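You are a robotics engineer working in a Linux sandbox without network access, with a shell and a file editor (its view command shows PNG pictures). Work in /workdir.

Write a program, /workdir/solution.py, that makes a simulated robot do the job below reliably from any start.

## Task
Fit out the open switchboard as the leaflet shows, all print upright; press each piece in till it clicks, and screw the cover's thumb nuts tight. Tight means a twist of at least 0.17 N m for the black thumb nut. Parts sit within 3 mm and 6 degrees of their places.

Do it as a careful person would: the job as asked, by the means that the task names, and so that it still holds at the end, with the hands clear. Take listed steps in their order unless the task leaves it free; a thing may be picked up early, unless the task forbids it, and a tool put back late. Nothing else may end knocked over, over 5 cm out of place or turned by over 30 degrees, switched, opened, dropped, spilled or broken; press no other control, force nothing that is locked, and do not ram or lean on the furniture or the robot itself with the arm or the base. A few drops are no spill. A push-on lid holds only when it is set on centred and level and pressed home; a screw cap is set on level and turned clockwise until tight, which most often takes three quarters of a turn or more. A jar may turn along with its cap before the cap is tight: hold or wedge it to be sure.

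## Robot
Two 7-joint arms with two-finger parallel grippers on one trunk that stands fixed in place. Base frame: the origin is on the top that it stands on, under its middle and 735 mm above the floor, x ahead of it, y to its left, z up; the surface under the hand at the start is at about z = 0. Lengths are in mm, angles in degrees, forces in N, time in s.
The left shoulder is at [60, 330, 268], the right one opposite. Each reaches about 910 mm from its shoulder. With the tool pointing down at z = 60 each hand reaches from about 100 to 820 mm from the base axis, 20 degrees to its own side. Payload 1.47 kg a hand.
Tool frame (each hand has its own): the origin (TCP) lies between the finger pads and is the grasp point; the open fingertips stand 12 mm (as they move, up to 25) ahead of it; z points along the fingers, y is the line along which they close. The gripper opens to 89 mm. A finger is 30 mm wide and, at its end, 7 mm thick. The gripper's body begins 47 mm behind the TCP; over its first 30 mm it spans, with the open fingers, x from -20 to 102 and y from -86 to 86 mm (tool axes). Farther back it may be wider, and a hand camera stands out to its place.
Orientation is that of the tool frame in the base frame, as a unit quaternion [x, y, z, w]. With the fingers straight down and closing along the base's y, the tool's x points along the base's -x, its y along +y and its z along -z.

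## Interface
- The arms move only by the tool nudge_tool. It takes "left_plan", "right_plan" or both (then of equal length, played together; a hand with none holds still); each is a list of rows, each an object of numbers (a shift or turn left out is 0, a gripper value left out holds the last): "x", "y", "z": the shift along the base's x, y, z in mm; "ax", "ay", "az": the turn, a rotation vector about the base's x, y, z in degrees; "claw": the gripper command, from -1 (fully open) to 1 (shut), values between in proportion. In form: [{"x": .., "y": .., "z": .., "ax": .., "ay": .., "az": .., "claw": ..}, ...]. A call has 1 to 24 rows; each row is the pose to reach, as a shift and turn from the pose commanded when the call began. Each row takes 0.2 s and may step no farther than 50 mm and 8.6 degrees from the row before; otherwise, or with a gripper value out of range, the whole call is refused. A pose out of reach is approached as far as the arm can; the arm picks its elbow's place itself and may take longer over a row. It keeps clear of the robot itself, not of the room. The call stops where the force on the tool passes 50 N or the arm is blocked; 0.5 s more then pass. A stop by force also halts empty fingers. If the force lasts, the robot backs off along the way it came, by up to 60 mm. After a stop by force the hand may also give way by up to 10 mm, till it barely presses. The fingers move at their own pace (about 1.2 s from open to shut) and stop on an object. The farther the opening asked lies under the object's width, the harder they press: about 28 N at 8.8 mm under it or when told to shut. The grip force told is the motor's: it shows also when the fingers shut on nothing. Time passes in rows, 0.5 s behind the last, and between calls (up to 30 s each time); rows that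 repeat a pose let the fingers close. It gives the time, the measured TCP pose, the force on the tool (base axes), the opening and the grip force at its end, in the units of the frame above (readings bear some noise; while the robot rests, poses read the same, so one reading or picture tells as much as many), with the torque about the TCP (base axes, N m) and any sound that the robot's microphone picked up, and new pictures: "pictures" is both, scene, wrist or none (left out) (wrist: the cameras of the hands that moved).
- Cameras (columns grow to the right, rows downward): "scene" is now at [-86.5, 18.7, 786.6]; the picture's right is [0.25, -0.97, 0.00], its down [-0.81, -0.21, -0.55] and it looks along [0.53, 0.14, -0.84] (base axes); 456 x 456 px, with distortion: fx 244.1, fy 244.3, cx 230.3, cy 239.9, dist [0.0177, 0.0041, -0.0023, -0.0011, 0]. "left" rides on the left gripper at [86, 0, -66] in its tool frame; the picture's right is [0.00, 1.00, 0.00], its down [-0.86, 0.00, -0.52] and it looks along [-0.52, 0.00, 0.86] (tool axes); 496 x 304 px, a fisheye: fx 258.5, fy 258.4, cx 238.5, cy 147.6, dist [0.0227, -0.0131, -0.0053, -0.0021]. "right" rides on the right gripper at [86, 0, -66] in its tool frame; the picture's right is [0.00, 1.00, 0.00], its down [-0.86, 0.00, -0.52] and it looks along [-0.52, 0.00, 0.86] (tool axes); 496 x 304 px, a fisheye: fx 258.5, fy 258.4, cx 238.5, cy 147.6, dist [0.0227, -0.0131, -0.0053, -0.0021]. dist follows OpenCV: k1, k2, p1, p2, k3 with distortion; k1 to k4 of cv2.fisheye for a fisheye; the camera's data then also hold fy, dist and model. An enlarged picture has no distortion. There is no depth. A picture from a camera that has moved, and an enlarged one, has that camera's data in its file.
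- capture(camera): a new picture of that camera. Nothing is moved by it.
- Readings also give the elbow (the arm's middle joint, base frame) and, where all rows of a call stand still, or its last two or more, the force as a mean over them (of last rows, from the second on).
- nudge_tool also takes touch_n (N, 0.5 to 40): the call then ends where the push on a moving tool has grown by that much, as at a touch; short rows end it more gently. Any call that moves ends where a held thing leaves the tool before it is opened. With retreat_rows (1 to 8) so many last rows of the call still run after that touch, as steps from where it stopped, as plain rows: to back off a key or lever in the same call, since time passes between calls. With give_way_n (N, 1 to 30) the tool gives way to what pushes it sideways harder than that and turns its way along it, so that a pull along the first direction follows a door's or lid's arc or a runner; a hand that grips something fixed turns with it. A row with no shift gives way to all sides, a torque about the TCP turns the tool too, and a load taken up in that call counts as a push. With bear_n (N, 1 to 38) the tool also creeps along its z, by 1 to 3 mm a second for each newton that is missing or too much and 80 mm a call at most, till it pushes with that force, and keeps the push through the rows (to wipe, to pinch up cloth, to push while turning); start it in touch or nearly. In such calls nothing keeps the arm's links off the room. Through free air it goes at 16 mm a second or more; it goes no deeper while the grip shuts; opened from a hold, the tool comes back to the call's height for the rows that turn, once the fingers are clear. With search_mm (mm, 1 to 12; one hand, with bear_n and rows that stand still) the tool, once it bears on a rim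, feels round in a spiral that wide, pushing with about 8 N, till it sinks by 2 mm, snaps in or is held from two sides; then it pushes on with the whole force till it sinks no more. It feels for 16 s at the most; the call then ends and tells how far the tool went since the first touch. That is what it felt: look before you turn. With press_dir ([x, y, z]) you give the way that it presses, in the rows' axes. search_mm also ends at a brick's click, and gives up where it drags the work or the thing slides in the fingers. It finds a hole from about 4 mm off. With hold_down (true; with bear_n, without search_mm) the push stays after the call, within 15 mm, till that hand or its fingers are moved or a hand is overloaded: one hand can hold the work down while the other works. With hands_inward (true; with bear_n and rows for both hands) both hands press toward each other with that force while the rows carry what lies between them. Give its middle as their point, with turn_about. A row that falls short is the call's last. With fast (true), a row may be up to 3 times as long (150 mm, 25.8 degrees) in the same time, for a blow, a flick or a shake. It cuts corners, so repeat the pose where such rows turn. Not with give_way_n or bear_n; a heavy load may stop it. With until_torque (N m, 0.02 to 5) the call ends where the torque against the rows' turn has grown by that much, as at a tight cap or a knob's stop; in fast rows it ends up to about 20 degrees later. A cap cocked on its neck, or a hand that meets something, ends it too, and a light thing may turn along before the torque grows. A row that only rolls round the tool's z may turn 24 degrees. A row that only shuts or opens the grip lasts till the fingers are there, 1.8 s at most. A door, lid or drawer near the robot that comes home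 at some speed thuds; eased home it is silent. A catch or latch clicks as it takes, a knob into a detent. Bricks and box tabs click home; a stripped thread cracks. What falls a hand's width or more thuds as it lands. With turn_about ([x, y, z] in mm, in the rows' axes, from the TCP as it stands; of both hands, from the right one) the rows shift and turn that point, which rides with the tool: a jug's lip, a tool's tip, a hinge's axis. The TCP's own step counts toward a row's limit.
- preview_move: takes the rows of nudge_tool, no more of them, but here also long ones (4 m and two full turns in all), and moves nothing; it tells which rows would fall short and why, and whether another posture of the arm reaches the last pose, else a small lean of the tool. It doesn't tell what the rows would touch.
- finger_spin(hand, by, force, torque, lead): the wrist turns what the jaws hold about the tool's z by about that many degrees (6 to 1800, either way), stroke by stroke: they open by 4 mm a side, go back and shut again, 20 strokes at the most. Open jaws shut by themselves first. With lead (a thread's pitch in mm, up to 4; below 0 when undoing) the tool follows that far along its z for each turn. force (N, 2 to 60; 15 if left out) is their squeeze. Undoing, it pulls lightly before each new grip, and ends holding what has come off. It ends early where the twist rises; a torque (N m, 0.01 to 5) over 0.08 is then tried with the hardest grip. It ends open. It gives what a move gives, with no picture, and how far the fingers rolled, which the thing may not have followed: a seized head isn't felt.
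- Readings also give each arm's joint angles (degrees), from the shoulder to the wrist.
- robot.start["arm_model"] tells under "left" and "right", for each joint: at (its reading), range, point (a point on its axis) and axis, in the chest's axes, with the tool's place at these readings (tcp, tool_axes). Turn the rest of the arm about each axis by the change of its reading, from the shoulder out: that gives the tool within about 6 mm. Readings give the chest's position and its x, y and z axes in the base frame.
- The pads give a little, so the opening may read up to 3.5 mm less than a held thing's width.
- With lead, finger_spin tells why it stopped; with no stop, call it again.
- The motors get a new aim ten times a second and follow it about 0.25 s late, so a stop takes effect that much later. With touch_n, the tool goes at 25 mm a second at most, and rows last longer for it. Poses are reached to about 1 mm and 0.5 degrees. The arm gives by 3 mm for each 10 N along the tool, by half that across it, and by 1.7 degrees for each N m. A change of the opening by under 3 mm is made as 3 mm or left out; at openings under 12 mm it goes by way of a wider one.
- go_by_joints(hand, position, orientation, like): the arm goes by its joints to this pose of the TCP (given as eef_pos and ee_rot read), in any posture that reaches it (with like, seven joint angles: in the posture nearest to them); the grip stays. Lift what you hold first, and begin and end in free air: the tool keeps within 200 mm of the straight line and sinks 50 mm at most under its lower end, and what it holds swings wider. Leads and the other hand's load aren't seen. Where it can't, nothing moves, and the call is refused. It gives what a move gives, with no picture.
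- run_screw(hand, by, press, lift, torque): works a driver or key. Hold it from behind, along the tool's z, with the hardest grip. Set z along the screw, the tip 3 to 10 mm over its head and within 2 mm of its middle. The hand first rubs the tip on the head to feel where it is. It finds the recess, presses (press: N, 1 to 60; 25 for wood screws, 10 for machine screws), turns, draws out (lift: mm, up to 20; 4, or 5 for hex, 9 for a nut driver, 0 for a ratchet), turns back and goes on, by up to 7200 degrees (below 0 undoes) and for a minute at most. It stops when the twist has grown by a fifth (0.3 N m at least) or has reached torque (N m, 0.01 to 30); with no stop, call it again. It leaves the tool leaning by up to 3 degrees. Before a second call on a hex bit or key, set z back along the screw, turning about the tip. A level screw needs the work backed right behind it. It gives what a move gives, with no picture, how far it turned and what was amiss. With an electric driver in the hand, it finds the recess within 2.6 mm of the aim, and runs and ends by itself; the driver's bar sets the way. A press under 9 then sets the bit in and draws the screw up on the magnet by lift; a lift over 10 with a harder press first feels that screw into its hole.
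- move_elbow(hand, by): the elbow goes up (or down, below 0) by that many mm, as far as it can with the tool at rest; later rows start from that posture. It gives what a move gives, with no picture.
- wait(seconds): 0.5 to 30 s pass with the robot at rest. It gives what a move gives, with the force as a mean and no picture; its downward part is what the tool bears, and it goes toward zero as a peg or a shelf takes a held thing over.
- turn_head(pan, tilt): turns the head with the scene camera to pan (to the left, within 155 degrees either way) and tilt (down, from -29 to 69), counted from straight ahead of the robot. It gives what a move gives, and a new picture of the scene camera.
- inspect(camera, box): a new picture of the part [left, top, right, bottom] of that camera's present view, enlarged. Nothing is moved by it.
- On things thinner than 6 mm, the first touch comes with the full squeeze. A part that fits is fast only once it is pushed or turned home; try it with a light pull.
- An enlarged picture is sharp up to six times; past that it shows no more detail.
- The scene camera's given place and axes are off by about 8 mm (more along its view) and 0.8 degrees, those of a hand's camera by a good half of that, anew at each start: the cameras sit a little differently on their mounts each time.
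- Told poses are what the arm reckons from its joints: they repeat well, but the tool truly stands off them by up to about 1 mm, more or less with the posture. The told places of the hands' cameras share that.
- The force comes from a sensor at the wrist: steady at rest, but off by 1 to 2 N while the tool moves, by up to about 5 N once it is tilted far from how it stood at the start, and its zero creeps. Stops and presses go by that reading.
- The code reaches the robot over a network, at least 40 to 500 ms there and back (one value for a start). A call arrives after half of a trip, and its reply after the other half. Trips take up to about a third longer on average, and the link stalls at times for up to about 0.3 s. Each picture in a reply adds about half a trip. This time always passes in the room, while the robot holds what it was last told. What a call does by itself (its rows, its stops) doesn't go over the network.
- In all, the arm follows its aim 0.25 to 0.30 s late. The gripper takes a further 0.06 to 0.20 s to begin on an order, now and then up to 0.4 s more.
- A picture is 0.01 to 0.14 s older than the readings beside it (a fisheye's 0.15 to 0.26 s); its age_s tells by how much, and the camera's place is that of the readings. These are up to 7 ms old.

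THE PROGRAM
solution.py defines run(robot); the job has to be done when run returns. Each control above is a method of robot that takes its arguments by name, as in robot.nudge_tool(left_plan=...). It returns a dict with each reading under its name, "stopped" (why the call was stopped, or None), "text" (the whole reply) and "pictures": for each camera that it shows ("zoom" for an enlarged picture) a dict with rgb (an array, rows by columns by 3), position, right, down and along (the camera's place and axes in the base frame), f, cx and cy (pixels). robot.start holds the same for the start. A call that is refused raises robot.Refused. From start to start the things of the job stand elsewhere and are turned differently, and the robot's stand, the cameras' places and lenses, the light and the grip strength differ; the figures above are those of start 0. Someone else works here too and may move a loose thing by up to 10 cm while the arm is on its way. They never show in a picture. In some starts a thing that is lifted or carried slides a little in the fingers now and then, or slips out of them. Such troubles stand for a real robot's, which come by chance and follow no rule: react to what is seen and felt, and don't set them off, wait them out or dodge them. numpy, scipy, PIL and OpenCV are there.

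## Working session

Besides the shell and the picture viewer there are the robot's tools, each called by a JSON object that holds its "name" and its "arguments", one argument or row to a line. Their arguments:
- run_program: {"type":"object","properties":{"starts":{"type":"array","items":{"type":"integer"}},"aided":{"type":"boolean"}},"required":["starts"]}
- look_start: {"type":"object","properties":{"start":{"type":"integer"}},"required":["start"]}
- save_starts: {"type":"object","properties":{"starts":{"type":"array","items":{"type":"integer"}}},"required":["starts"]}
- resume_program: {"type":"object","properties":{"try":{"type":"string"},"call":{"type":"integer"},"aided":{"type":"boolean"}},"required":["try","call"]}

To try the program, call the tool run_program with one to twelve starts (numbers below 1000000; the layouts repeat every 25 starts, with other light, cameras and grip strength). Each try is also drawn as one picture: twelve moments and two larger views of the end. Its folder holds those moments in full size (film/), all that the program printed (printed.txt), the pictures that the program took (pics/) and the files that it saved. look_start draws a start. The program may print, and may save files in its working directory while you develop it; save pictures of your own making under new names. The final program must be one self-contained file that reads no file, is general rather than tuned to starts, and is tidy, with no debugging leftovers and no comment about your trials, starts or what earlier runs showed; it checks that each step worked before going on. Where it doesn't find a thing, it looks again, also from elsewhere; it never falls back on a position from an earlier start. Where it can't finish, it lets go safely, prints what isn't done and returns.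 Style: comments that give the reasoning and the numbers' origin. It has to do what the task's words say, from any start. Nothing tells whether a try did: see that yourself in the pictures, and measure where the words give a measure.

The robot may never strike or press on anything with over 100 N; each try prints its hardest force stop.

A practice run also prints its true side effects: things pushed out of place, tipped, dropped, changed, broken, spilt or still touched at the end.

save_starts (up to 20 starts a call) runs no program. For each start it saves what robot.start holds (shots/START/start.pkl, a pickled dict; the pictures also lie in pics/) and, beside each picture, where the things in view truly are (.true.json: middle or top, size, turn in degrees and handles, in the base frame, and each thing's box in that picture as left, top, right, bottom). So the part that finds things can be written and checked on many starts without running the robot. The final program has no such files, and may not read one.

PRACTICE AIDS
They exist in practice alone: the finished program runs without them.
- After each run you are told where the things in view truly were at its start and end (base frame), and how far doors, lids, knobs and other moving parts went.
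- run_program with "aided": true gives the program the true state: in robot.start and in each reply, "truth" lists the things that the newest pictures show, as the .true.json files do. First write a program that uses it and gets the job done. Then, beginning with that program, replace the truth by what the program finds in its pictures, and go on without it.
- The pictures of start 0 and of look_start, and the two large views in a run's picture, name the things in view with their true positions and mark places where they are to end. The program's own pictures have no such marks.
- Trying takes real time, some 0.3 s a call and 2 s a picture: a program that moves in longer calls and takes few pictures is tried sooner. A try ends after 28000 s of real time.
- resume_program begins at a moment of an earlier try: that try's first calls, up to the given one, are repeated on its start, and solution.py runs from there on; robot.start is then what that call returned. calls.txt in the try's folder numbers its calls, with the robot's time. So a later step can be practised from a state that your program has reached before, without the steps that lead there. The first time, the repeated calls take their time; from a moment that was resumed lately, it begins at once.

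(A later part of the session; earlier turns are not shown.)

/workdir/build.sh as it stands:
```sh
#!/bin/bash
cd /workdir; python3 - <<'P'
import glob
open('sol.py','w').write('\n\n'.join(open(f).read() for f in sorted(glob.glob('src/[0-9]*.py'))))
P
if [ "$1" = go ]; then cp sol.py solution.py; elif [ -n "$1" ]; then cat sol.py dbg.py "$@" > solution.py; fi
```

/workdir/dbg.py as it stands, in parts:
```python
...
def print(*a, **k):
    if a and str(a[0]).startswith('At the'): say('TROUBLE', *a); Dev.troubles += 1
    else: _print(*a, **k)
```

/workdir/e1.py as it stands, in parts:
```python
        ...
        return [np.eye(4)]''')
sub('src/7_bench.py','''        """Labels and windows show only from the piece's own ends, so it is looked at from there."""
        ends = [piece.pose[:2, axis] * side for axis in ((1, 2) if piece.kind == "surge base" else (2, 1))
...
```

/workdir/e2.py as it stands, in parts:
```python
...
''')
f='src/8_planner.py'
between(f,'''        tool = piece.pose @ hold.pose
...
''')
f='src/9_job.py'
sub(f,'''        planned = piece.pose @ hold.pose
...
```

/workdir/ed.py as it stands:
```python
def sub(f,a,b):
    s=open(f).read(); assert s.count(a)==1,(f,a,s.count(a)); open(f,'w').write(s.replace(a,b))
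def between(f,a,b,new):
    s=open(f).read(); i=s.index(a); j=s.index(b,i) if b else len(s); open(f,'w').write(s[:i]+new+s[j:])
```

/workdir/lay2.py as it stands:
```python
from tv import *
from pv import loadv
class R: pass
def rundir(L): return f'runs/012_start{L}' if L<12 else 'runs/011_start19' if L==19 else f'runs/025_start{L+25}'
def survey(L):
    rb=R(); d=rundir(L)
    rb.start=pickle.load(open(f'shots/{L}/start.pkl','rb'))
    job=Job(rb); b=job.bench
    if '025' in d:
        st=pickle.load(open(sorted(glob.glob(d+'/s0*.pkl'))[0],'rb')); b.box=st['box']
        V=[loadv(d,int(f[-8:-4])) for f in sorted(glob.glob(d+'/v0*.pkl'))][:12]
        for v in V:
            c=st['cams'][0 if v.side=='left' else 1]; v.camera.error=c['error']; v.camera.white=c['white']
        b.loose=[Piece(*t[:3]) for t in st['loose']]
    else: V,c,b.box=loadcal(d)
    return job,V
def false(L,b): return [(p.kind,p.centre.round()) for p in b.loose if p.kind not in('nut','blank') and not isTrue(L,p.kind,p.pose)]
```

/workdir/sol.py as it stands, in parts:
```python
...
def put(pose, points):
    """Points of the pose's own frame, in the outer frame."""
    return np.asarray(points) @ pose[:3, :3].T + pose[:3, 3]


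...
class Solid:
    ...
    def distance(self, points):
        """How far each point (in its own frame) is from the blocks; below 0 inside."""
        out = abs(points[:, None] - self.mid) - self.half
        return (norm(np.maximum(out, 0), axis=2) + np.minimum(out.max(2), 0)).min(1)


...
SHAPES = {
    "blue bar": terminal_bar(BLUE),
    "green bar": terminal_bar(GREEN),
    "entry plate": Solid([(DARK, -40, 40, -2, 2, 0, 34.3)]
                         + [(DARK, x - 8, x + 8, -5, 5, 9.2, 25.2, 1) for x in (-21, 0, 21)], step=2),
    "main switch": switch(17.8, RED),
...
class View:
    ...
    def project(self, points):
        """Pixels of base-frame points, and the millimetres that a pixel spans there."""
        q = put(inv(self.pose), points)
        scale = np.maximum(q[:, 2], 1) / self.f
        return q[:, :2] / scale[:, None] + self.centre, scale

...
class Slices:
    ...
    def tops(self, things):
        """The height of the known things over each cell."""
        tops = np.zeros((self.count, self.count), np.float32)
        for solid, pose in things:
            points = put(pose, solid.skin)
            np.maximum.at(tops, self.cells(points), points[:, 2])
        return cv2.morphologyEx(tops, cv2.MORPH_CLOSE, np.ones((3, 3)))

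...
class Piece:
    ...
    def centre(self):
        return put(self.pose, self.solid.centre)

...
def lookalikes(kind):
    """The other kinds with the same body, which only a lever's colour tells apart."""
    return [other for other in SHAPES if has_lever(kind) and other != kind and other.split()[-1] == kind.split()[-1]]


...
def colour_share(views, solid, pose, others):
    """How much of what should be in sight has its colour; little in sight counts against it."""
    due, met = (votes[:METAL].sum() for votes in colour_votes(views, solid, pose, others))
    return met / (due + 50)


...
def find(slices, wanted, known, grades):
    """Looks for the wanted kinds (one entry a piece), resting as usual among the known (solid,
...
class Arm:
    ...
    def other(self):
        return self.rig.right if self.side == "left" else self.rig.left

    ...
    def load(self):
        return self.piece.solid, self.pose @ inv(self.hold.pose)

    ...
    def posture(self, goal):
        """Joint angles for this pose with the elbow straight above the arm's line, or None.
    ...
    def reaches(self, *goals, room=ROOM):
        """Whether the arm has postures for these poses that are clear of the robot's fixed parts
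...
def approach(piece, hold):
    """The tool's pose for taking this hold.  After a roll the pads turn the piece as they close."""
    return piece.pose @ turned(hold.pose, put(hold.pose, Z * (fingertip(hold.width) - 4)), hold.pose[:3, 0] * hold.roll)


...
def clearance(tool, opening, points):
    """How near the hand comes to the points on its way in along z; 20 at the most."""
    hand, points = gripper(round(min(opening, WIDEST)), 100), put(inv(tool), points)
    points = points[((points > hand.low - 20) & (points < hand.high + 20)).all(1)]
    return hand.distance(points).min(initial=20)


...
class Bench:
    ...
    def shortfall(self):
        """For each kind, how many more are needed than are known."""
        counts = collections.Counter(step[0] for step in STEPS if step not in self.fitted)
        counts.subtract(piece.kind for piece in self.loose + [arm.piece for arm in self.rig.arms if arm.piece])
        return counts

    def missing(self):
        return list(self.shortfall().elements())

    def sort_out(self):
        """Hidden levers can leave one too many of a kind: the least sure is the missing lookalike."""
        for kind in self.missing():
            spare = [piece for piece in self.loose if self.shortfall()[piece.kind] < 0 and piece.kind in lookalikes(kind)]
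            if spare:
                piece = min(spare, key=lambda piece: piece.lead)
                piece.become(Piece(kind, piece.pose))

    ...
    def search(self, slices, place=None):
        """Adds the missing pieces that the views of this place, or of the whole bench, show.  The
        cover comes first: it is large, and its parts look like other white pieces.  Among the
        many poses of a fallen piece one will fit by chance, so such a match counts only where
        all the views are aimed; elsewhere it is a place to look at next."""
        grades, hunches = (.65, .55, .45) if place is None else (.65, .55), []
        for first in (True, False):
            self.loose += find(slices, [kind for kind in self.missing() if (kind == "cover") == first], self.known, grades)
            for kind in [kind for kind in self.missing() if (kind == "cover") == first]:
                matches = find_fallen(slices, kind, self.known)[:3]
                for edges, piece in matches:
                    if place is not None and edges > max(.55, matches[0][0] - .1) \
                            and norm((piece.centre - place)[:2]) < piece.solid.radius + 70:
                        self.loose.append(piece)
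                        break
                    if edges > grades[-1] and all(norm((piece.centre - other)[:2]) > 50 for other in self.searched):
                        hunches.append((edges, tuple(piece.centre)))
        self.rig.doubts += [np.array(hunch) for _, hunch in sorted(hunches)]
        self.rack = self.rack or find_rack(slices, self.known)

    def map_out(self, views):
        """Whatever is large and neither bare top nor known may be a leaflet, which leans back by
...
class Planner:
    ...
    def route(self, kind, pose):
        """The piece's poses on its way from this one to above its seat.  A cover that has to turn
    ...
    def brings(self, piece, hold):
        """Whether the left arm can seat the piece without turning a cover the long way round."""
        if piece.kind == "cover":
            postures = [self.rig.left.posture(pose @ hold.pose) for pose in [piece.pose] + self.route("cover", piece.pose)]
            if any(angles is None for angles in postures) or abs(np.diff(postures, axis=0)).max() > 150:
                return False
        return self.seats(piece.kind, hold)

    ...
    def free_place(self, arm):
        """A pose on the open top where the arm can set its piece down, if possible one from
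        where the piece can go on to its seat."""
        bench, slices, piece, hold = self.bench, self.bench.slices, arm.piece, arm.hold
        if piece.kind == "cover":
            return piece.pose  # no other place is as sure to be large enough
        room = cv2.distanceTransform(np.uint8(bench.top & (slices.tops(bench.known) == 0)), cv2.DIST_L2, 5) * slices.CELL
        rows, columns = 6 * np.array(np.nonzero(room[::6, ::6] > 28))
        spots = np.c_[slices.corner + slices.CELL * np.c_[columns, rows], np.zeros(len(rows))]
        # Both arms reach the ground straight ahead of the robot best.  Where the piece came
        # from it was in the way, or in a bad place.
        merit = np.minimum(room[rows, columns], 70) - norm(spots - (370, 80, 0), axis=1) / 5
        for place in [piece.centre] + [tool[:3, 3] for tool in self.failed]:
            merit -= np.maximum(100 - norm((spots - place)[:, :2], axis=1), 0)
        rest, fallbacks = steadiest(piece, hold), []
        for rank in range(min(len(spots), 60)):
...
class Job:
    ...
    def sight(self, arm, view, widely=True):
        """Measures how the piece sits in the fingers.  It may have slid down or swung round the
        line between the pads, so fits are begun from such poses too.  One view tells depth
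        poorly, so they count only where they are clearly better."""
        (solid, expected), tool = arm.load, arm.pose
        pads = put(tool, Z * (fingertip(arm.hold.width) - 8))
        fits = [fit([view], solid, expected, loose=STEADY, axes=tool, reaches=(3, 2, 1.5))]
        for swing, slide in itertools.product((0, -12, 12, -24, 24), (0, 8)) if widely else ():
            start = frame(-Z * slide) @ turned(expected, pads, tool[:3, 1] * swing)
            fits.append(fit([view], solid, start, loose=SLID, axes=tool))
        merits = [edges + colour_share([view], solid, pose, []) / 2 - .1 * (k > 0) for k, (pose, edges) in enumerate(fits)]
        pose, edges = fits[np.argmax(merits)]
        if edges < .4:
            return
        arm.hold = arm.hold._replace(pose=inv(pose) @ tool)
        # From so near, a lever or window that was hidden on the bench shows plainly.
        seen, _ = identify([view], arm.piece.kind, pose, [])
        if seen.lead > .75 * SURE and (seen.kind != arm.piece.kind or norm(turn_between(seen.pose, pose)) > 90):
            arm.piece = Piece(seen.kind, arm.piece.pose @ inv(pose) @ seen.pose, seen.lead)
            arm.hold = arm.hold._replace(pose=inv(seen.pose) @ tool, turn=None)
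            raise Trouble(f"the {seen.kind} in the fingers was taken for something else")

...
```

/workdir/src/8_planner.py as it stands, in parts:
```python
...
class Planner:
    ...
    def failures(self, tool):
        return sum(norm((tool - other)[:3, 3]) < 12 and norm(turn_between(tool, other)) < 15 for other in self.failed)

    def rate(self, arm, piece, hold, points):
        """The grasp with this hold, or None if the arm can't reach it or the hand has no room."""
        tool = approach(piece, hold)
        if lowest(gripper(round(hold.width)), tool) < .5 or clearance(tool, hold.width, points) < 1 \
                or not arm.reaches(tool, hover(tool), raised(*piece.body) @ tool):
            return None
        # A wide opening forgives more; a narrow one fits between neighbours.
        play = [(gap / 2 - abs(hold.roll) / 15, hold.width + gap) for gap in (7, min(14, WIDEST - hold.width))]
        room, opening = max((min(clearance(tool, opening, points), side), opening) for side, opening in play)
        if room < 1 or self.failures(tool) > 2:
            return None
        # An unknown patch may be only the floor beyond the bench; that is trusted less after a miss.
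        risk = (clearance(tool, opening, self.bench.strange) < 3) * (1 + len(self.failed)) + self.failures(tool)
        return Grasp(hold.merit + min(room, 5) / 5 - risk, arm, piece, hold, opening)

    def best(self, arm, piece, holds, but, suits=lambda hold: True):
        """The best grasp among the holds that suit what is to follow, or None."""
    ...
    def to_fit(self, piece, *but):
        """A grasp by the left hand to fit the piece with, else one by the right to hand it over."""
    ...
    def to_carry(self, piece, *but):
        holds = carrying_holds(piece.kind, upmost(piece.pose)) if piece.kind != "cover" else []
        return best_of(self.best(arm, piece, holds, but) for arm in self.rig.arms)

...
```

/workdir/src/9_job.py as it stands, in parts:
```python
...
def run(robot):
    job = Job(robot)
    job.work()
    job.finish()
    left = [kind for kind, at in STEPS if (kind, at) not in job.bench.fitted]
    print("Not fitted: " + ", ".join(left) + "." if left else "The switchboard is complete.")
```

```bash
cd /workdir && python3 - <<'P'
from ed import *
f='src/8_planner.py'
sub(f,'''        risk = (clearance(tool, opening, self.bench.strange) < 3) * (1 + len(self.failed)) + self.failures(tool)
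''','''        risk = (clearance(tool, opening, self.bench.strange) < 3) * (1 + len(self.failed)) + self.failures(tool)
        # Wide open, the fingers stand out past the hand's balls, and the robot may hold them back from itself.
        risk += .6 * (opening > 70 and not arm.reaches(tool, room=25))
''')
P
./build.sh; cat > t52.py <<'P'
from lay2 import *
for s in map(int,sys.argv[1:]):
    job,V=survey(s); b=job.bench; pl=job.planner
    b.loose=[Piece(k,p) for k,p in pickle.load(open(f'v/found{s}.pkl','rb'))]
    b.map_out(V);out=[]
    for p in list(b.loose):
        if norm(p.centre[:2]-(60,330))<260 or p.centre[0]<260:
            g=pl.to_fit(p) or pl.to_carry(p)
            if g and (p.kind.endswith(('switch','base','breaker','plate','bar'))):
                t=approach(p,g.hold)
                out.append(f'{p.kind} {p.centre[:2].round()} {g.arm.side[0]} s{g.score:.2f} w{g.hold.width} {"" if g.arm.reaches(t,room=25) else "TIGHT"}')
    print(s,'; '.join(out),flush=True)
P
(timeout 500 python3 t52.py 0 1 2 3 4 5 6 7 8 9 10 11 12 > o1.txt 2>&1 & timeout 500 python3 t52.py 13 14 15 16 17 18 19 20 21 22 23 24 > o2.txt 2>&1; wait); cat o1.txt o2.txt
```

```text
0 green breaker [292. 224.] r s2.00 w17.6 ; yellow breaker [312. 314.] r s2.00 w44.8 ; surge base [202. 191.] r s1.85 w80.0 
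1 green breaker [261. 227.] r s2.00 w17.6 ; surge base [170. 116.] r s1.85 w80.0 
2 green breaker [256. 223.] r s2.00 w17.6 ; surge base [135. 181.] r s1.85 w80.0 ; yellow breaker [260. 302.] r s2.00 w17.6 
3 surge base [151. 122.] r s1.85 w80.0 ; green breaker [267. 226.] r s2.00 w17.6 
4 surge base [203. 332.] r s1.85 w80.0 
5 yellow breaker [308. 259.] r s2.00 w17.6 ; green breaker [280. 218.] r s2.00 w17.6 
6 leakage switch [135. 163.] r s1.51 w80.0 ; yellow breaker [306. 335.] r s1.71 w80.0 ; green breaker [263. 251.] r s2.00 w17.6 
7 surge base [217. 245.] r s1.85 w80.0 ; main switch [103. 179.] r s0.91 w80.0 TIGHT
8 leakage switch [242.  73.] r s1.51 w80.0 ; surge base [145. 199.] r s1.85 w80.0 ; green breaker [257. 245.] r s2.00 w17.6 ; yellow breaker [298. 297.] r s2.00 w17.6 
9 
10 surge base [180. 238.] r s1.46 w36.0 ; green breaker [284. 228.] r s2.00 w17.6 ; yellow breaker [301. 296.] r s2.00 w17.6 ; blue bar [248. 135.] r s1.27 w64.0 
11 green breaker [284. 199.] r s2.00 w17.6 ; surge base [126. 135.] r s1.85 w80.0 
12 surge base [291. 319.] r s1.85 w80.0 
13 green breaker [267. 238.] r s2.00 w17.6 ; yellow breaker [314. 291.] r s1.90 w80.0 ; surge base [162. 192.] r s1.85 w80.0 
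14 surge base [142. 104.] r s1.85 w80.0 
15 green breaker [304. 362.] l s1.53 w44.8 ; leakage switch [106. 226.] r s0.91 w80.0 
16 surge base [235. 269.] r s1.85 w80.0 ; main switch [ 91. 213.] r s0.11 w60.0 TIGHT
17 surge base [158.  82.] r s1.85 w80.0 ; yellow breaker [303. 283.] r s2.00 w17.6 ; green breaker [229. 264.] r s2.00 w17.6 
18 
19 leakage switch [143. 236.] r s1.04 w80.0 
20 surge base [132.  91.] r s1.85 w80.0 
21 main switch [241. 150.] r s1.31 w80.0 ; yellow breaker [251. 306.] r s2.00 w17.6 ; surge base [170. 210.] r s1.85 w80.0 
22 green breaker [317. 303.] r s1.90 w80.0 ; surge base [227. 207.] r s2.00 w35.6 ; green bar [205. 323.] r s0.41 w21.1 
23 leakage switch [109.  90.] r s1.08 w80.0 ; surge base [181. 235.] r s1.46 w36.0 
24 green breaker [289. 221.] r s2.00 w17.6 ; surge base [224. 193.] r s2.00 w35.6 ; main switch [151. 227.] r s0.91 w80.0 TIGHT
```

```bash
cd /workdir && cat src/1_frames.py; sed -n 1,94p src/2_shapes.py; cat src/4_finding.py
```

```text
"""Fits out the switchboard as its leaflet shows.

Both hand cameras are calibrated on the switchboard itself, then every piece is found by
fitting its measured shape to the pictures.  The left hand fits all pieces from above.  A piece
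that lies on its side is picked by the right hand and handed over; one that is out of reach or
hemmed in is first moved to a free spot.  Lengths are in mm, angles in degrees, forces in N.
"""
import collections
import contextlib
import functools
import itertools

import cv2
import numpy as np
from numpy.linalg import inv, norm
from scipy.optimize import least_squares
from scipy.spatial.distance import cdist
from scipy.spatial.transform import Rotation

# ---------------------------------------------------------------------------------------------
# Frames: a pose is a 4 x 4 matrix.
# ---------------------------------------------------------------------------------------------
AXES = X, Y, Z = np.eye(3)


def frame(at=(0, 0, 0), turn=(0, 0, 0)):
    """The pose with this origin and this rotation vector."""
    pose = np.eye(4)
    pose[:3, :3] = Rotation.from_rotvec(turn, degrees=True).as_matrix()
    pose[:3, 3] = at
    return pose


def from_axes(at, x, y, z):
    return np.vstack([np.column_stack([x, y, z, at]), [0, 0, 0, 1]]).astype(float)


def put(pose, points):
    """Points of the pose's own frame, in the outer frame."""
    return np.asarray(points) @ pose[:3, :3].T + pose[:3, 3]


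def turned(pose, about, turn):
    """The pose turned about a point; point and rotation vector are in the outer frame."""
    return frame(about, turn) @ frame(-np.asarray(about)) @ pose


def turn_between(a, b):
    """The rotation vector, in the outer frame, that takes pose a to pose b."""
    return Rotation.from_matrix(b[:3, :3] @ a[:3, :3].T).as_rotvec(degrees=True)


def unit(v):
    return v / (norm(v, axis=-1, keepdims=True) + 1e-9)
# ---------------------------------------------------------------------------------------------
# Shapes.  All sizes are measured from enlarged pictures, to about 0.2 mm.
# ---------------------------------------------------------------------------------------------
COLOURS = WOOD, WHITE, DARK, ORANGE, RED, YELLOW, GREEN, BLUE, KHAKI, RUST, METAL = range(11)


class Solid:
    """A shape made of blocks (colour, x0, x1, y0, y1, z0, z1), with an eighth entry for the
    axis of a round one.  A later block paints over an earlier one, which makes labels."""

    def __init__(self, blocks, step=3.0):
        spans = np.array([block[1:7] for block in blocks], float).reshape(-1, 3, 2)
        self.mid, self.half = spans.mean(2), np.ptp(spans, axis=2) / 2
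        self.paint = np.array([block[0] for block in blocks])
        self.radial = np.array([1 - AXES[b[7]] if len(b) > 7 else 0 * X for b in blocks])
        self.low, self.high = spans.min((0, 2)), spans.max((0, 2))
        self.centre, self.radius = (self.low + self.high) / 2, norm(self.high - self.low) / 2
        self.blocks, self.step = blocks, step

    def block_at(self, points):
        """The index of the last block that holds each point, or -1."""
        q = (points[:, None] - self.mid) / self.half
        inside = (abs(q) < 1).all(2) & (norm(q * self.radial, axis=2) < 1)
        return np.where(inside, np.arange(len(self.mid)), -1).max(1)

    def _grid(self, block, fixed):
        """Points on a block with the given axes held at +-1, and the normals of those faces."""
        counts = np.ceil(2 * self.half[block] / self.step).astype(int)
        ticks = [[fixed[a]] if a in fixed else (np.arange(n) + .5) / n * 2 - 1
                 for a, n in enumerate(counts)]
        q = np.array(list(itertools.product(*ticks)), float)
        radial = self.radial[block]
        outward = unit(q * radial)
        q = q * (1 - radial) + outward * abs(q * radial).max(1, keepdims=True)
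        normals = [outward if radial[a] else np.tile(AXES[a] * side, (len(q), 1))
                   for a, side in fixed.items()]
        return self.mid[block] + q * self.half[block], normals

    def faces(self):
        """Points on the outer faces: position, normal, colour and the area each stands for."""
        found = []
        for block, axis, side in itertools.product(range(len(self.mid)), range(3), (-1, 1)):
            p, (n,) = self._grid(block, {axis: side})
            area = 4 * self.half[block].prod() / self.half[block, axis] / len(p)
            bare = (self.block_at(p + .02 * n) < 0) & (self.block_at(p - .02 * n) == block)
            found.append(np.c_[p, n, np.tile([self.paint[block], area], (len(p), 1))][bare])
        found = np.vstack(found)
        return found[:, :3], found[:, 3:6], found[:, 6].astype(int), found[:, 7]

    def edges(self):
        """Points on creases and colour borders: position and the two faces' normals."""
        found = []
        for block, a in itertools.product(range(len(self.mid)), range(3)):
            b = (a + 1) % 3
            if self.half[block, (a + 2) % 3] < .7 or self.radial[block, [a, b]].all():
                continue
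            for sa, sb in itertools.product((-1, 1), repeat=2):
                p, (n, m) = self._grid(block, {a: sa, b: sb})
                around = np.array([self.block_at(p + .02 * (i * n + j * m))
                                   for i, j in ((-1, -1), (-1, 1), (1, -1), (1, 1))])
                around = np.sort(np.where(around < 0, -1, self.paint[around]), 0)
                filled = (around >= 0).sum(0)
                shows = (filled % 2 == 1) | (filled == 2) & (around[2] != around[3])
                # Only a ridge is seen from where one of its own faces is; the ray test
                # decides for the others.
                found.append(np.c_[p, n, m, filled == 1][shows])
        found = np.vstack(found)
        return found[:, :3], found[:, 3:6], found[:, 6:9], found[:, 9] > 0

    def skin(self):
        return np.vstack([self.faces[0], self.edges[0]])

    def hides(self, points, eye):
        """Whether the solid lies between each point and the eye (both in its own frame)."""
        ray = (eye - points).astype(np.float32)
        start = (points + .4 * unit(ray)).astype(np.float32)
        half = self.half * (1 - .3 * self.radial)  # the square inside a round block
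        enter, leave = 0., 1 - 30 / norm(ray, axis=1)[:, None]  # not the camera's own housing
        for a in range(3):
            pace = 1 / (ray[:, a, None] + 1e-6)
            middle = (self.mid[:, a].astype(np.float32) - start[:, a, None]) * pace
            spread = half[:, a].astype(np.float32) * abs(pace)
            enter, leave = np.maximum(enter, middle - spread), np.minimum(leave, middle + spread)
        return (enter < leave).any(1)

    def distance(self, points):
        """How far each point (in its own frame) is from the blocks; below 0 inside."""
        out = abs(points[:, None] - self.mid) - self.half
        return (norm(np.maximum(out, 0), axis=2) + np.minimum(out.max(2), 0)).min(1)


# ---------------------------------------------------------------------------------------------
# Finding the switchboard, and the cameras' errors with it.
# ---------------------------------------------------------------------------------------------
BENCH_MIDDLE, BENCH_RADIUS = (480, 300), 540  # all of the bench that the arms can reach


def box_by_rail(view):
    """The box's two possible poses if this view shows its khaki rail (254 x 35) whole."""
    khaki = cv2.morphologyEx(view.colours[..., KHAKI], cv2.MORPH_OPEN, np.ones((5, 5))) > 128
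    for outline in cv2.findContours(khaki.astype(np.uint8), cv2.RETR_EXTERNAL, cv2.CHAIN_APPROX_NONE)[0]:
        eye, rays = view.pose[:3, 3], view.rays(outline[:, 0])
        spots = eye + rays * (RAIL_TOP - eye[2]) / rays[:, 2:]
        middle, sides, yaw = cv2.minAreaRect(spots[:, :2].astype(np.float32))
        if abs(max(sides) - 254) < 20 and abs(min(sides) - 35) < 8:
            return [frame([*middle, 0], Z * (yaw + 90 * (sides[0] < sides[1]) + turn)) for turn in (0, 180)]
    return []


def calibrate(views):
    """Gives the box's pose, or None, and corrects the places of the cameras that saw it.  The
    box stands flat and its size is known, so views from all round leave one way for a camera to
    sit.  The first round uses only views that show the whole rail, the later ones all."""
    box, spots = None, BOX.edges[0][::25]
    for reaches in ((7, 5, 4, 3, 2, 1.5), (5, 3, 2, 1.5), (2.5, 1.5)):
        sightings = []
        for view in views:
            starts = [box] if view.camera.calibrated and box is not None else box_by_rail(view)
            fits = [fit([view], BOX, start, loose=(8, 8, 8, .7, .7, 2), reaches=reaches) for start in starts]
            pose, share = max(fits, key=lambda f: f[1], default=(np.eye(4), 0))
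            inside = view.sees(put(pose, spots), [])
            if share > .5 and inside.mean() > .4:
                sightings.append((view, pose, spots[inside], view.project(put(pose, spots[inside]))[0]))
        if len(sightings) < 2:
            return None
        cameras = list({view.camera for view, *_ in sightings})

        def misses(x):
            for camera, error in zip(cameras, x[3:].reshape(-1, 6)):
                camera.error, camera.calibrated = frame(error[:3], error[3:]), True
            pose = frame([*x[:2], 0], Z * x[2])
            return np.concatenate(
                [(view.project(put(pose, local))[0] - pixels).ravel() for view, _, local, pixels in sightings]
                + [x[3:] / np.tile([5, 5, 5, .5, .5, .5], len(cameras))])  # the errors' stated size

        box = sightings[0][1]
        guess = np.r_[box[:2, 3], turn_between(np.eye(4), box)[2], np.zeros(6 * len(cameras))]
        best = least_squares(misses, guess, loss="soft_l1").x
        spread = np.median(abs(misses(best)))
        box = frame([*best[:2], 0], Z * best[2])
    return box if spread < 1.5 else None  # pixels


# ---------------------------------------------------------------------------------------------
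# Finding the loose pieces.
# ---------------------------------------------------------------------------------------------
ON_TOP = 5, 5, .01, .01, .01, 5  # how loose the pose of a thing is that stands flat


class Piece:
    def __init__(self, kind, pose, lead=0.):
        self.kind, self.solid, self.pose = kind, SHAPES[kind], pose
        self.lead = lead  # by how much this kind and way round fit better than any other
        self.examined = False  # whether it has been looked at from its ends for that

    def become(self, other, examined=False):
        vars(self).update(vars(other), examined=examined)

    @property
    def centre(self):
        return put(self.pose, self.solid.centre)

    @property
    def body(self):
        return self.solid, self.pose


def usual_ups(kind):
    """The piece's own axes that point up when it has been laid out or set down."""
    if kind in ("cover", "nut"):
        return [Z]
    return [Z, Y if kind.endswith(("bar", "plate")) else X] + [-X] * has_lever(kind)


def all_ups(kind):
    """After a fall it may lie on any face, or lean round any of its axes.  The nut is round, and
    the cover is too large to tip far."""
    axes, step = ([Y], 15) if kind == "nut" else (AXES, 5 if kind == "cover" else 15)
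    ups = {tuple(put(frame(turn=axis * angle), np.roll(axis, 1)).round(6))
           for axis in axes for angle in range(0, 360, step)}
    return [up for up in sorted(ups) if kind != "cover" or up[2] > .93]


def lookalikes(kind):
    """The other kinds with the same body, which only a lever's colour tells apart."""
    return [other for other in SHAPES if has_lever(kind) and other != kind and other.split()[-1] == kind.split()[-1]]


def twins(kind, pose):
    """The kinds and poses that fill nearly the same room as this one, and differ from it."""
    yield kind, pose
    if has_lever(kind) or kind == "cover":
        half_turn = frame(turn=Z * 180)
    elif kind.endswith(("bar", "cartridge", "blank")):  # these look much the same either way up
        middle = Z * 8.1 if kind.endswith("bar") else SHAPES[kind].centre  # of the coloured body
        half_turn = turned(np.eye(4), middle, Y * 180)
    else:
        return
    yield kind, pose @ half_turn
    for other in lookalikes(kind):
        yield other, pose
        yield other, pose @ half_turn


def settle(views, solid, pose, others):
    """A fit that keeps the piece's tilt, unless a free one is clearly better: it may lean.  One
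    view alone doesn't tell that."""
    flat = fit(views, solid, pose, others, ON_TOP, reaches=(4, 2.5, 1.5))
    if len(views) == 1 or not .3 < flat[1] < .7:
        return flat
    free = fit(views, solid, flat[0], others, (4, 4, 3, 6, 6, 4), reaches=(5, 4, 2.5, 1.5))
    return free if free[1] > flat[1] + .08 else flat


def identify(views, kind, pose, others):
    """The piece among the twins whose colours and edges fit best, and its share of edges."""
    options = []
    for other, twin in twins(kind, pose):
        twin, edges = fit(views, SHAPES[other], twin, others, ON_TOP, reaches=(2.5, 1.5))
        marks = 0  # levers, labels and windows count by their pixels: from afar they are blurred
        for view in views:
            due, met = colour_votes([view], SHAPES[other], twin, others)
            marks += np.delete(met - due / 2, [SHAPES[other].paint[0], METAL]).sum() / view.project(twin[:3, 3:].T)[1][0] ** 2
        # Ten pixels weigh as much as 1 % of the edges; with no lever in sight, the kind stays.
        options.append((edges + marks / 1000 + .01 * (other == kind), other, twin, edges))
    options.sort(key=lambda option: -option[0])
    merit, kind, pose, edges = options[0]
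    return Piece(kind, pose, merit - options[1][0] if options[1:] else 1), edges


def colour_share(views, solid, pose, others):
    """How much of what should be in sight has its colour; little in sight counts against it."""
    due, met = (votes[:METAL].sum() for votes in colour_votes(views, solid, pose, others))
    return met / (due + 50)


def gap(a, pose_a, b, pose_b):
    """The least that two solids can be apart, by the balls around them."""
    return norm(put(pose_a, a.centre) - put(pose_b, b.centre)) - a.radius - b.radius


def overlap(a, pose_a, b, pose_b):
    """Whether two solids reach into one another by more than a fit may be off."""
    if gap(a, pose_a, b, pose_b) > 0:
        return False
    for first, second, between in ((a, b, inv(pose_a) @ pose_b), (b, a, inv(pose_b) @ pose_a)):
        under_skin = second.faces[0][::5] - 1.5 * second.faces[1][::5]
        if (first.distance(put(between, under_skin)) < 0).mean() > .1:
            return True
    return False


def blocked(solid, pose, things):
    return any(overlap(solid, pose, *thing) for thing in things)


def confirm(views, kind, pose, others):
    """The piece at this pose, and how well that is borne out: its share of edges, in the main."""
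    piece, edges = identify(views, kind, pose, others)
    # The edge of some other thing can pass for a piece in one view, but hardly in two.
    sightings = sum(view.sees(put(pose, piece.solid.skin[::11]), others).mean() > .4 for view in views)
    return piece, (edges - .2 * (sightings < 2)) * (colour_share(views, *piece.body, others) > .55)


def find(slices, wanted, known, grades):
    """Looks for the wanted kinds (one entry a piece), resting as usual among the known (solid,
    pose) things, and gives the pieces that it finds.  The clearest are taken first, grade by
    grade, as they explain away false matches and tell what they hide of the others."""
    views, wanted, found, tops = slices.views, list(wanted), [], slices.tops(known)
    levels = (0, (tops < 3.5) & ~slices.large(tops)), (4, (tops > 2) & (tops < 12))  # the top, the box's floor
    rough = [(score, kind, pose) for kind in dict.fromkeys(wanted) for up in usual_ups(kind)
             for level in levels[:1 if SHAPES[kind].paint[0] == WHITE else 2]
             for score, pose in slices.search(SHAPES[kind], up, *level)]
    for grade in grades:
        doubtful = []
        for _, kind, pose in sorted(rough, key=lambda hit: -hit[0]):
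            solid = SHAPES[kind]
            near = [thing for thing in known + [piece.body for piece in found] if gap(solid, pose, *thing) < 60]
            if kind not in wanted or blocked(solid, pose, near) or colour_share(views, solid, pose, near) < .5:
                continue
            pose, edges = settle(views, solid, pose, near)
            if edges < .3:
                continue
            piece, edges = confirm(views, kind, pose, near)
            if edges > grade and piece.kind in wanted:
                wanted.remove(piece.kind)
                found.append(piece)
            else:
                doubtful.append((edges, piece.kind, piece.pose))
        rough = doubtful
    return found


def spread_out(matches, room):
    """The best of the (merit, piece) matches that have this much room between their middles."""
    kept = []
    for merit, piece in sorted(matches, key=lambda match: -match[0]):
        if merit > 0 and all(norm(piece.centre - other.centre) > room for _, other in kept):
            kept.append((merit, piece))
    return kept


def find_fallen(slices, kind, known):
    """A slow search for a piece that may lean, or lie on other things: gives the best matches,
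    one for a place, as (how well it is borne out, piece)."""
    views, solid, tops, rough = slices.views, SHAPES[kind], slices.tops(known), []
    open_ground = ~slices.large(tops) | (kind == "cover")
    for height in range(0, 80, 8):
        borne = slices.grown(tops > height - 5, solid.radius) & open_ground
        for up in all_ups(kind):
            free = tops < height + put(standing(solid, up), solid.centre)[2] + 2
            rough += slices.search(solid, up, height, borne & free)

    def refit(pose):
        pose, edges = fit(views, solid, pose, known, (6, 6, 6, 10, 10, 10), reaches=(7, 5, 4, 2.5, 1.5))
        return edges * (lowest(solid, pose) > -3 and not blocked(solid, pose, known)), Piece(kind, pose)

    fits, tries, dice = [], collections.Counter(), np.random.default_rng(0)
    for _, pose in sorted(rough, key=lambda hit: -hit[0]):
        place = tuple(put(pose, solid.centre)[:2] // 25)
        if len(fits) < 120 and tries[place] < 12 and not blocked(solid, pose, known) \
                and colour_share(views, solid, pose, known) > .5:
            tries[place] += 1
            fits.append(refit(pose))
    # The rough poses lean round one axis only, so more fits are begun from all round the best.
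    for count in (8, 4):
        fits += [refit(frame(dice.normal(0, 3, 3)) @ turned(piece.pose, piece.centre, dice.normal(0, 10, 3)))
                 for _, piece in spread_out(fits, 20)[:count] for _ in range(14)]
    matches = (confirm(views, kind, piece.pose, known) for _, piece in spread_out(fits, 2)[:15])
    return spread_out([(edges, piece) for piece, edges in matches if piece.kind == kind], 60)


def find_rack(slices, known):
    """The rack as a (solid, pose) in a list, which is empty if none is seen.  It has the top's own
    colour and shows only by its edges, which fix its place and turn only roughly at first."""
    edges = (slices.line_cuts(12).max(0) > .75) & ~slices.grown(~slices.bare, 8)
    hits = slices.search(RACK, Z, 0, (cv2.blur(np.float32(edges), (45, 45)) > .06) & ~slices.grown(~slices.bare, 6))
    starts = (pose @ frame(X * along, Z * yaw) for _, pose in hits for along in (0, -12, 12) for yaw in (0, -7, 7))
    fits = (fit(slices.views, RACK, pose, known, ON_TOP, reaches=(6, 4, 2.5, 1.5))
            for pose in starts if not blocked(RACK, pose, known))
    pose, share = max(fits, key=lambda match: match[1], default=(None, 0))
    return [(RACK, pose)] * int(share > .5)
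```

```bash
cd /workdir && python3 - <<'P'
from ed import *
sub('src/4_finding.py','''            marks += np.delete(met - due / 2, [SHAPES[other].paint[0], METAL]).sum() / view.project(twin[:3, 3:].T)[1][0] ** 2
''','''            pixel = view.project([twin[:3, 3]])[1][0]
            marks += np.delete(met - due / 2, [SHAPES[other].paint[0], METAL]).sum() / pixel ** 2
''')
sub('src/7_bench.py','''            spare = [piece for piece in self.loose if self.shortfall()[piece.kind] < 0 and piece.kind in lookalikes(kind)]
''','''            spare = [piece for piece in self.loose
                     if self.shortfall()[piece.kind] < 0 and piece.kind in lookalikes(kind)]
''')
sub('src/7_bench.py','''            self.loose += find(slices, [kind for kind in self.missing() if (kind == "cover") == first], self.known, grades)
            for kind in [kind for kind in self.missing() if (kind == "cover") == first]:
''','''            kinds = [kind for kind in self.missing() if (kind == "cover") == first]
            self.loose += find(slices, kinds, self.known, grades)
            for kind in [kind for kind in self.missing() if kind in kinds]:
''')
sub('src/8_planner.py','''            postures = [self.rig.left.posture(pose @ hold.pose) for pose in [piece.pose] + self.route("cover", piece.pose)]
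''','''            poses = [piece.pose] + self.route("cover", piece.pose)
            postures = [self.rig.left.posture(pose @ hold.pose) for pose in poses]
''')
sub('src/8_planner.py','''                if any(other.distance(put(inv(pose), skin + way * length + 2 * Z)).min() < 0 for other, pose in things) \\
''','''                moved = skin + way * length + 2 * Z
                if any(other.distance(put(inv(pose), moved)).min() < 0 for other, pose in things) \\
''')
sub('src/8_planner.py','''        room = cv2.distanceTransform(np.uint8(bench.top & (slices.tops(bench.known) == 0)), cv2.DIST_L2, 5) * slices.CELL
''','''        free = bench.top & (slices.tops(bench.known) == 0)
        room = cv2.distanceTransform(np.uint8(free), cv2.DIST_L2, 5) * slices.CELL
''')
sub('src/9_job.py','''        merits = [edges + colour_share([view], solid, pose, []) / 2 - .1 * (k > 0) for k, (pose, edges) in enumerate(fits)]
''','''        merits = [edges + colour_share([view], solid, pose, []) / 2 - .1 * (k > 0)
                  for k, (pose, edges) in enumerate(fits)]
''')
P
./build.sh; awk 'length>120{print FILENAME": "FNR": "length}' src/*.py; timeout 400 python3 t14.py 10 19; grep -n -i -E "trial|start [0-9]|earlier run|debug|pickle|open\(" sol.py
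```

```text
== 10 40s rack []; MOVE green bar l s1.6 [655. 279.]->[396. -25.] 3s; MOVE entry plate l s1.1 [792. 289.]->[252. 144.] 5s; MOVE cartridge l s2.0 [571. 192.]->[299.  72.] 2s; MOVE green breaker r s2.0 [284. 228.]->[348.  60.] 1s; MOVE yellow breaker r s2.0 [301. 296.]->[372.  84.] 2s; MOVE nut l s1.1 [320. 394.]->[372.  84.] 4s; blank r s2.0 4s; MOVE blank l s2.0 [751. 426.]->[384.  84.] 5s
== 19 13s rack []; blue bar r s0.8 1s; MOVE entry plate l s1.0 [777. 307.]->[528. 173.] 2s; main switch r s0.4 2s; MOVE green breaker r s2.0 [304. 219.]->[336.  48.] 0s; MOVE nut l s1.0 [821. 389.]->[372.  84.] 4s; MOVE blank l s2.0 [623. 265.]->[384.  84.] 1s
```

```bash
cd /workdir && python3 - <<'P'
from ed import *
sub('src/9_job.py','''    print("Not fitted: " + ", ".join(left) + "." if left else "The switchboard is complete.")''','''    if left:
        print(f"Not fitted: {', '.join(left)}.")
    else:
        print(f"The switchboard is complete; {job.rig.clicks} pieces were heard to click.")''')
P
./build.sh go && python3 -c "import solution" && tail -12 solution.py && cp -r src src_bak6 && md5sum solution.py
```

```text
                print(f"While clearing up: {trouble}.")


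def run(robot):
    job = Job(robot)
    job.work()
    job.finish()
    left = [kind for kind, at in STEPS if (kind, at) not in job.bench.fitted]
    if left:
        print(f"Not fitted: {', '.join(left)}.")
    else:
        print(f"The switchboard is complete; {job.rig.clicks} pieces were heard to click.")
7236e068c305ec7c460104737963cccf  solution.py
```

{"name": "run_program", "arguments": {
  "starts": [201,328,456,583]
}}

```text
start 201: the program ran to its end; ended at 1570 s after 529 calls; force stops 0; side effects: none; picture: runs/040_start201/film.png
truly, at the start (base frame, mm): grey front cover middle [758.0, 568.0, 11.0], turned 135.0 degrees; cable entry plate middle [694.0, 367.0, 17.0], turned -64.0 degrees; red main switch middle [377.0, -45.0, 18.0], turned -33.0 degrees; black leakage switch middle [334.0, 71.0, 18.0], turned 60.0 degrees; surge protector base middle [170.0, 117.0, 18.0], turned -117.0 degrees; orange surge cartridge middle [277.0, -10.0, 7.0], turned 85.0 degrees; orange surge cartridge middle [191.0, 284.0, 7.0], turned 67.0 degrees; green circuit breaker middle [450.0, 11.0, 38.0], turned 48.0 degrees; green circuit breaker middle [261.0, 229.0, 38.0], turned 37.0 degrees; blue circuit breaker middle [497.0, 166.0, 38.0], turned 48.0 degrees; yellow circuit breaker middle [375.0, 141.0, 38.0], turned 43.0 degrees; blue circuit breaker middle [437.0, 154.0, 38.0], turned 56.0 degrees; yellow circuit breaker middle [328.0, 241.0, 38.0], turned 26.0 degrees; blue neutral bar middle [699.0, 233.0, 5.0], turned 34.0 degrees; green earth bar middle [570.0, 173.0, 5.0], turned -75.0 degrees; black thumb nut middle [731.0, 401.0, 9.0], turned -169.0 degrees
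truly, at the end (base frame, mm): grey front cover middle [508.0, 368.0, 64.0], turned 45.0 degrees; cable entry plate middle [444.0, 432.0, 35.0], turned -135.0 degrees; red main switch middle [432.0, 291.0, 45.0], turned 45.0 degrees; black leakage switch middle [458.0, 316.0, 45.0], turned 45.0 degrees; surge protector base middle [483.0, 342.0, 35.0], turned 45.0 degrees; orange surge cartridge middle [477.0, 336.0, 56.0], turned -135.0 degrees; orange surge cartridge middle [489.0, 348.0, 56.0], turned -135.0 degrees; green circuit breaker middle [503.0, 361.0, 45.0], turned 45.0 degrees; green circuit breaker middle [515.0, 374.0, 45.0], turned 45.0 degrees; blue circuit breaker middle [554.0, 413.0, 45.0], turned 45.0 degrees; yellow circuit breaker middle [567.0, 426.0, 45.0], turned 45.0 degrees; blue circuit breaker middle [528.0, 387.0, 45.0], turned 45.0 degrees; yellow circuit breaker middle [541.0, 400.0, 45.0], turned 45.0 degrees; blue neutral bar middle [404.0, 353.0, 37.0], turned 45.0 degrees; green earth bar middle [524.0, 473.0, 37.0], turned 45.0 degrees; black thumb nut middle [374.0, 296.0, 65.0], turned 91.0 degrees
The switchboard is complete; 15 pieces were heard to click.

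start 328: the program ran to its end; ended at 1624 s after 558 calls; force stops 0; side effects: none; picture: runs/040_start328/film.png
truly, at the start (base frame, mm): grey front cover middle [743.0, 614.0, 11.0], turned 138.0 degrees; cable entry plate middle [726.0, 403.0, 17.0], turned 175.0 degrees; red main switch middle [563.0, 148.0, 18.0], turned -17.0 degrees; black leakage switch middle [320.0, 58.0, 18.0], turned -123.0 degrees; surge protector base middle [151.0, 121.0, 18.0], turned -131.0 degrees; orange surge cartridge middle [317.0, -109.0, 7.0], turned -118.0 degrees; orange surge cartridge middle [403.0, -12.0, 7.0], turned 97.0 degrees; green circuit breaker middle [429.0, 19.0, 38.0], turned 45.0 degrees; green circuit breaker middle [267.0, 225.0, 38.0], turned 46.0 degrees; blue circuit breaker middle [463.0, 60.0, 38.0], turned 35.0 degrees; yellow circuit breaker middle [513.0, 77.0, 38.0], turned 36.0 degrees; blue circuit breaker middle [428.0, 193.0, 38.0], turned 61.0 degrees; yellow circuit breaker middle [392.0, 147.0, 38.0], turned 24.0 degrees; blue neutral bar middle [635.0, 293.0, 5.0], turned 4.0 degrees; green earth bar middle [546.0, 243.0, 5.0], turned 34.0 degrees; black thumb nut middle [723.0, 233.0, 9.0], turned -101.0 degrees
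truly, at the end (base frame, mm): grey front cover middle [509.0, 368.0, 64.0], turned 45.0 degrees; cable entry plate middle [444.0, 432.0, 35.0], turned -135.0 degrees; red main switch middle [432.0, 291.0, 45.0], turned 45.0 degrees; black leakage switch middle [458.0, 316.0, 45.0], turned 45.0 degrees; surge protector base middle [483.0, 342.0, 35.0], turned 45.0 degrees; orange surge cartridge middle [477.0, 336.0, 56.0], turned -136.0 degrees; orange surge cartridge middle [490.0, 348.0, 56.0], turned 45.0 degrees; green circuit breaker middle [503.0, 361.0, 45.0], turned 45.0 degrees; green circuit breaker middle [515.0, 374.0, 45.0], turned 45.0 degrees; blue circuit breaker middle [528.0, 387.0, 45.0], turned 44.0 degrees; yellow circuit breaker middle [541.0, 400.0, 45.0], turned 45.0 degrees; blue circuit breaker middle [554.0, 413.0, 45.0], turned 45.0 degrees; yellow circuit breaker middle [567.0, 426.0, 45.0], turned 44.0 degrees; blue neutral bar middle [404.0, 353.0, 37.0], turned 45.0 degrees; black thumb nut middle [374.0, 296.0, 65.0], turned -21.0 degrees; white blanking piece middle [580.0, 439.0, 62.0], turned 45.0 degrees
At the green breaker: the green breaker has met something on its way in.
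At the green breaker: the green breaker has met something on its way in.
At the blue breaker: the blue breaker has left the fingers.
The switchboard is complete; 15 pieces were heard to click.

start 456: the program ran to its end; ended at 1516 s after 580 calls; force stops 0; side effects: none; picture: runs/040_start456/film.png
truly, at the start (base frame, mm): grey front cover middle [758.0, 610.0, 11.0], turned 134.0 degrees; cable entry plate middle [666.0, 266.0, 17.0], turned -113.0 degrees; red main switch middle [359.0, -80.0, 18.0], turned -12.0 degrees; black leakage switch middle [136.0, 163.0, 18.0], turned -45.0 degrees; surge protector base middle [266.0, 111.0, 18.0], turned 26.0 degrees; orange surge cartridge middle [633.0, 190.0, 7.0], turned -138.0 degrees; orange surge cartridge middle [296.0, -1.0, 7.0], turned 22.0 degrees; green circuit breaker middle [429.0, 15.0, 38.0], turned 44.0 degrees; green circuit breaker middle [264.0, 251.0, 38.0], turned 39.0 degrees; blue circuit breaker middle [495.0, 60.0, 38.0], turned 56.0 degrees; yellow circuit breaker middle [403.0, 106.0, 38.0], turned 30.0 degrees; blue circuit breaker middle [413.0, 168.0, 38.0], turned 40.0 degrees; yellow circuit breaker middle [306.0, 335.0, 38.0], turned 28.0 degrees; blue neutral bar middle [570.0, 140.0, 11.0], turned 81.0 degrees; green earth bar middle [566.0, 223.0, 5.0], turned 67.0 degrees; black thumb nut middle [711.0, 418.0, 9.0], turned -126.0 degrees
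truly, at the end (base frame, mm): grey front cover middle [508.0, 367.0, 64.0], turned 45.0 degrees; cable entry plate middle [444.0, 432.0, 35.0], turned 45.0 degrees; red main switch middle [432.0, 291.0, 45.0], turned 45.0 degrees; black leakage switch middle [458.0, 316.0, 45.0], turned 45.0 degrees; surge protector base middle [483.0, 342.0, 35.0], turned 45.0 degrees; orange surge cartridge middle [489.0, 348.0, 56.0], turned -134.0 degrees; orange surge cartridge middle [477.0, 336.0, 56.0], turned -135.0 degrees; green circuit breaker middle [503.0, 361.0, 45.0], turned 45.0 degrees; green circuit breaker middle [515.0, 374.0, 45.0], turned 45.0 degrees; blue circuit breaker middle [528.0, 387.0, 45.0], turned 45.0 degrees; yellow circuit breaker middle [541.0, 400.0, 45.0], turned 45.0 degrees; blue circuit breaker middle [554.0, 413.0, 45.0], turned 45.0 degrees; yellow circuit breaker middle [567.0, 426.0, 45.0], turned 45.0 degrees; blue neutral bar middle [404.0, 353.0, 37.0], turned -135.0 degrees; green earth bar middle [524.0, 473.0, 37.0], turned 45.0 degrees; black thumb nut middle [580.0, 503.0, 65.0], turned 79.0 degrees
The switchboard is complete; 15 pieces were heard to click.

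start 583: the program ran to its end; ended at 1476 s after 538 calls; force stops 0; side effects: none; picture: runs/040_start583/film.png
truly, at the start (base frame, mm): grey front cover middle [784.0, 589.0, 11.0], turned 135.0 degrees; cable entry plate middle [701.0, 272.0, 17.0], turned 34.0 degrees; red main switch middle [377.0, 39.0, 38.0], turned 25.0 degrees; black leakage switch middle [244.0, 73.0, 18.0], turned 68.0 degrees; surge protector base middle [145.0, 199.0, 18.0], turned -64.0 degrees; orange surge cartridge middle [302.0, -57.0, 7.0], turned -67.0 degrees; orange surge cartridge middle [393.0, -70.0, 7.0], turned -110.0 degrees; green circuit breaker middle [459.0, 40.0, 38.0], turned 44.0 degrees; green circuit breaker middle [258.0, 245.0, 38.0], turned 43.0 degrees; blue circuit breaker middle [478.0, 81.0, 38.0], turned 37.0 degrees; yellow circuit breaker middle [383.0, 244.0, 39.0], turned 52.0 degrees; blue circuit breaker middle [384.0, 141.0, 38.0], turned 44.0 degrees; yellow circuit breaker middle [299.0, 297.0, 38.0], turned 48.0 degrees; blue neutral bar middle [552.0, 176.0, 5.0], turned 128.0 degrees; green earth bar middle [638.0, 179.0, 5.0], turned -128.0 degrees; black thumb nut middle [423.0, 174.0, 9.0], turned -47.0 degrees
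truly, at the end (base frame, mm): grey front cover middle [508.0, 367.0, 64.0], turned 45.0 degrees; red main switch middle [432.0, 291.0, 45.0], turned 45.0 degrees; black leakage switch middle [458.0, 316.0, 45.0], turned 45.0 degrees; surge protector base middle [483.0, 342.0, 35.0], turned 45.0 degrees; orange surge cartridge middle [489.0, 348.0, 56.0], turned 44.0 degrees; orange surge cartridge middle [477.0, 336.0, 56.0], turned 44.0 degrees; green circuit breaker middle [503.0, 361.0, 45.0], turned 45.0 degrees; green circuit breaker middle [515.0, 374.0, 45.0], turned 45.0 degrees; blue circuit breaker middle [528.0, 387.0, 45.0], turned 45.0 degrees; yellow circuit breaker middle [567.0, 426.0, 45.0], turned 45.0 degrees; blue circuit breaker middle [554.0, 413.0, 45.0], turned 45.0 degrees; yellow circuit breaker middle [541.0, 400.0, 45.0], turned 45.0 degrees; blue neutral bar middle [404.0, 353.0, 37.0], turned 45.0 degrees; green earth bar middle [524.0, 473.0, 37.0], turned 46.0 degrees; black thumb nut middle [580.0, 503.0, 65.0], turned 80.0 degrees; white blanking piece middle [580.0, 438.0, 62.0], turned 45.0 degrees
At the cartridge: the fingers stopped at 0.0 mm on the cartridge.
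The switchboard is complete; 15 pieces were heard to click.
```

```bash
cd /workdir; cat last.py; ls runs/040_start201 runs/040_start201/film; ls runs/040_start201/pics | tail -6; ls runs/040_start201/pics | wc -l
```

```text
import sys,glob,cv2,numpy as np
ims=[]
for d in sys.argv[1:]:
    f=sorted(glob.glob(d+'/pics/*.png'))[-1]; im=cv2.imread(f); cv2.putText(im,d[-12:],(5,20),0,.7,(0,0,255),2); ims.append(im)
while len(ims)%2: ims.append(ims[0]*0)
cv2.imwrite('v/last.png',np.vstack([np.hstack(ims[i:i+2]) for i in range(0,len(ims),2)]))
runs/040_start201:
calls.txt
film
film.png
pics
printed.txt
solution.py

runs/040_start201/film:
00_0s.png
01_32s.png
02_119s.png
03_170s.png
04_237s.png
05_329s.png
06_508s.png
07_704s.png
08_874s.png
09_1083s.png
10_1393s.png
11_1570s.png
571_zoom.json
571_zoom.png
578_zoom.json
578_zoom.png
580_zoom.json
580_zoom.png
210
```

```bash
cd /workdir && cat > endv.py <<'P'
import sys,glob,cv2,numpy as np
rows=[]
for d in sys.argv[1:]:
    P=sorted(glob.glob(d+'/pics/*.png'),key=lambda f:int(f.split('/')[-1].split('_')[0]))
    a=cv2.resize(cv2.imread(P[-2]),(400,400),interpolation=cv2.INTER_AREA); cv2.putText(a,d[-12:],(5,20),0,.7,(0,0,255),2)
    F=cv2.imread(d+'/film.png'); b=F[600:1000,640:1280]
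    e=cv2.imread(sorted(glob.glob(d+'/film/*.png'))[-1]); h,w=e.shape[:2]
    c=cv2.resize(e[int(h*.3):int(h*.62),int(w*.27):int(w*.59)],(400,400),interpolation=cv2.INTER_CUBIC)
    rows.append(np.hstack([a,b,c]))
cv2.imwrite('v/last.png',np.vstack(rows)); print(e.shape)
P
python3 endv.py runs/040_start*
```

```text
(400, 640, 3)
```

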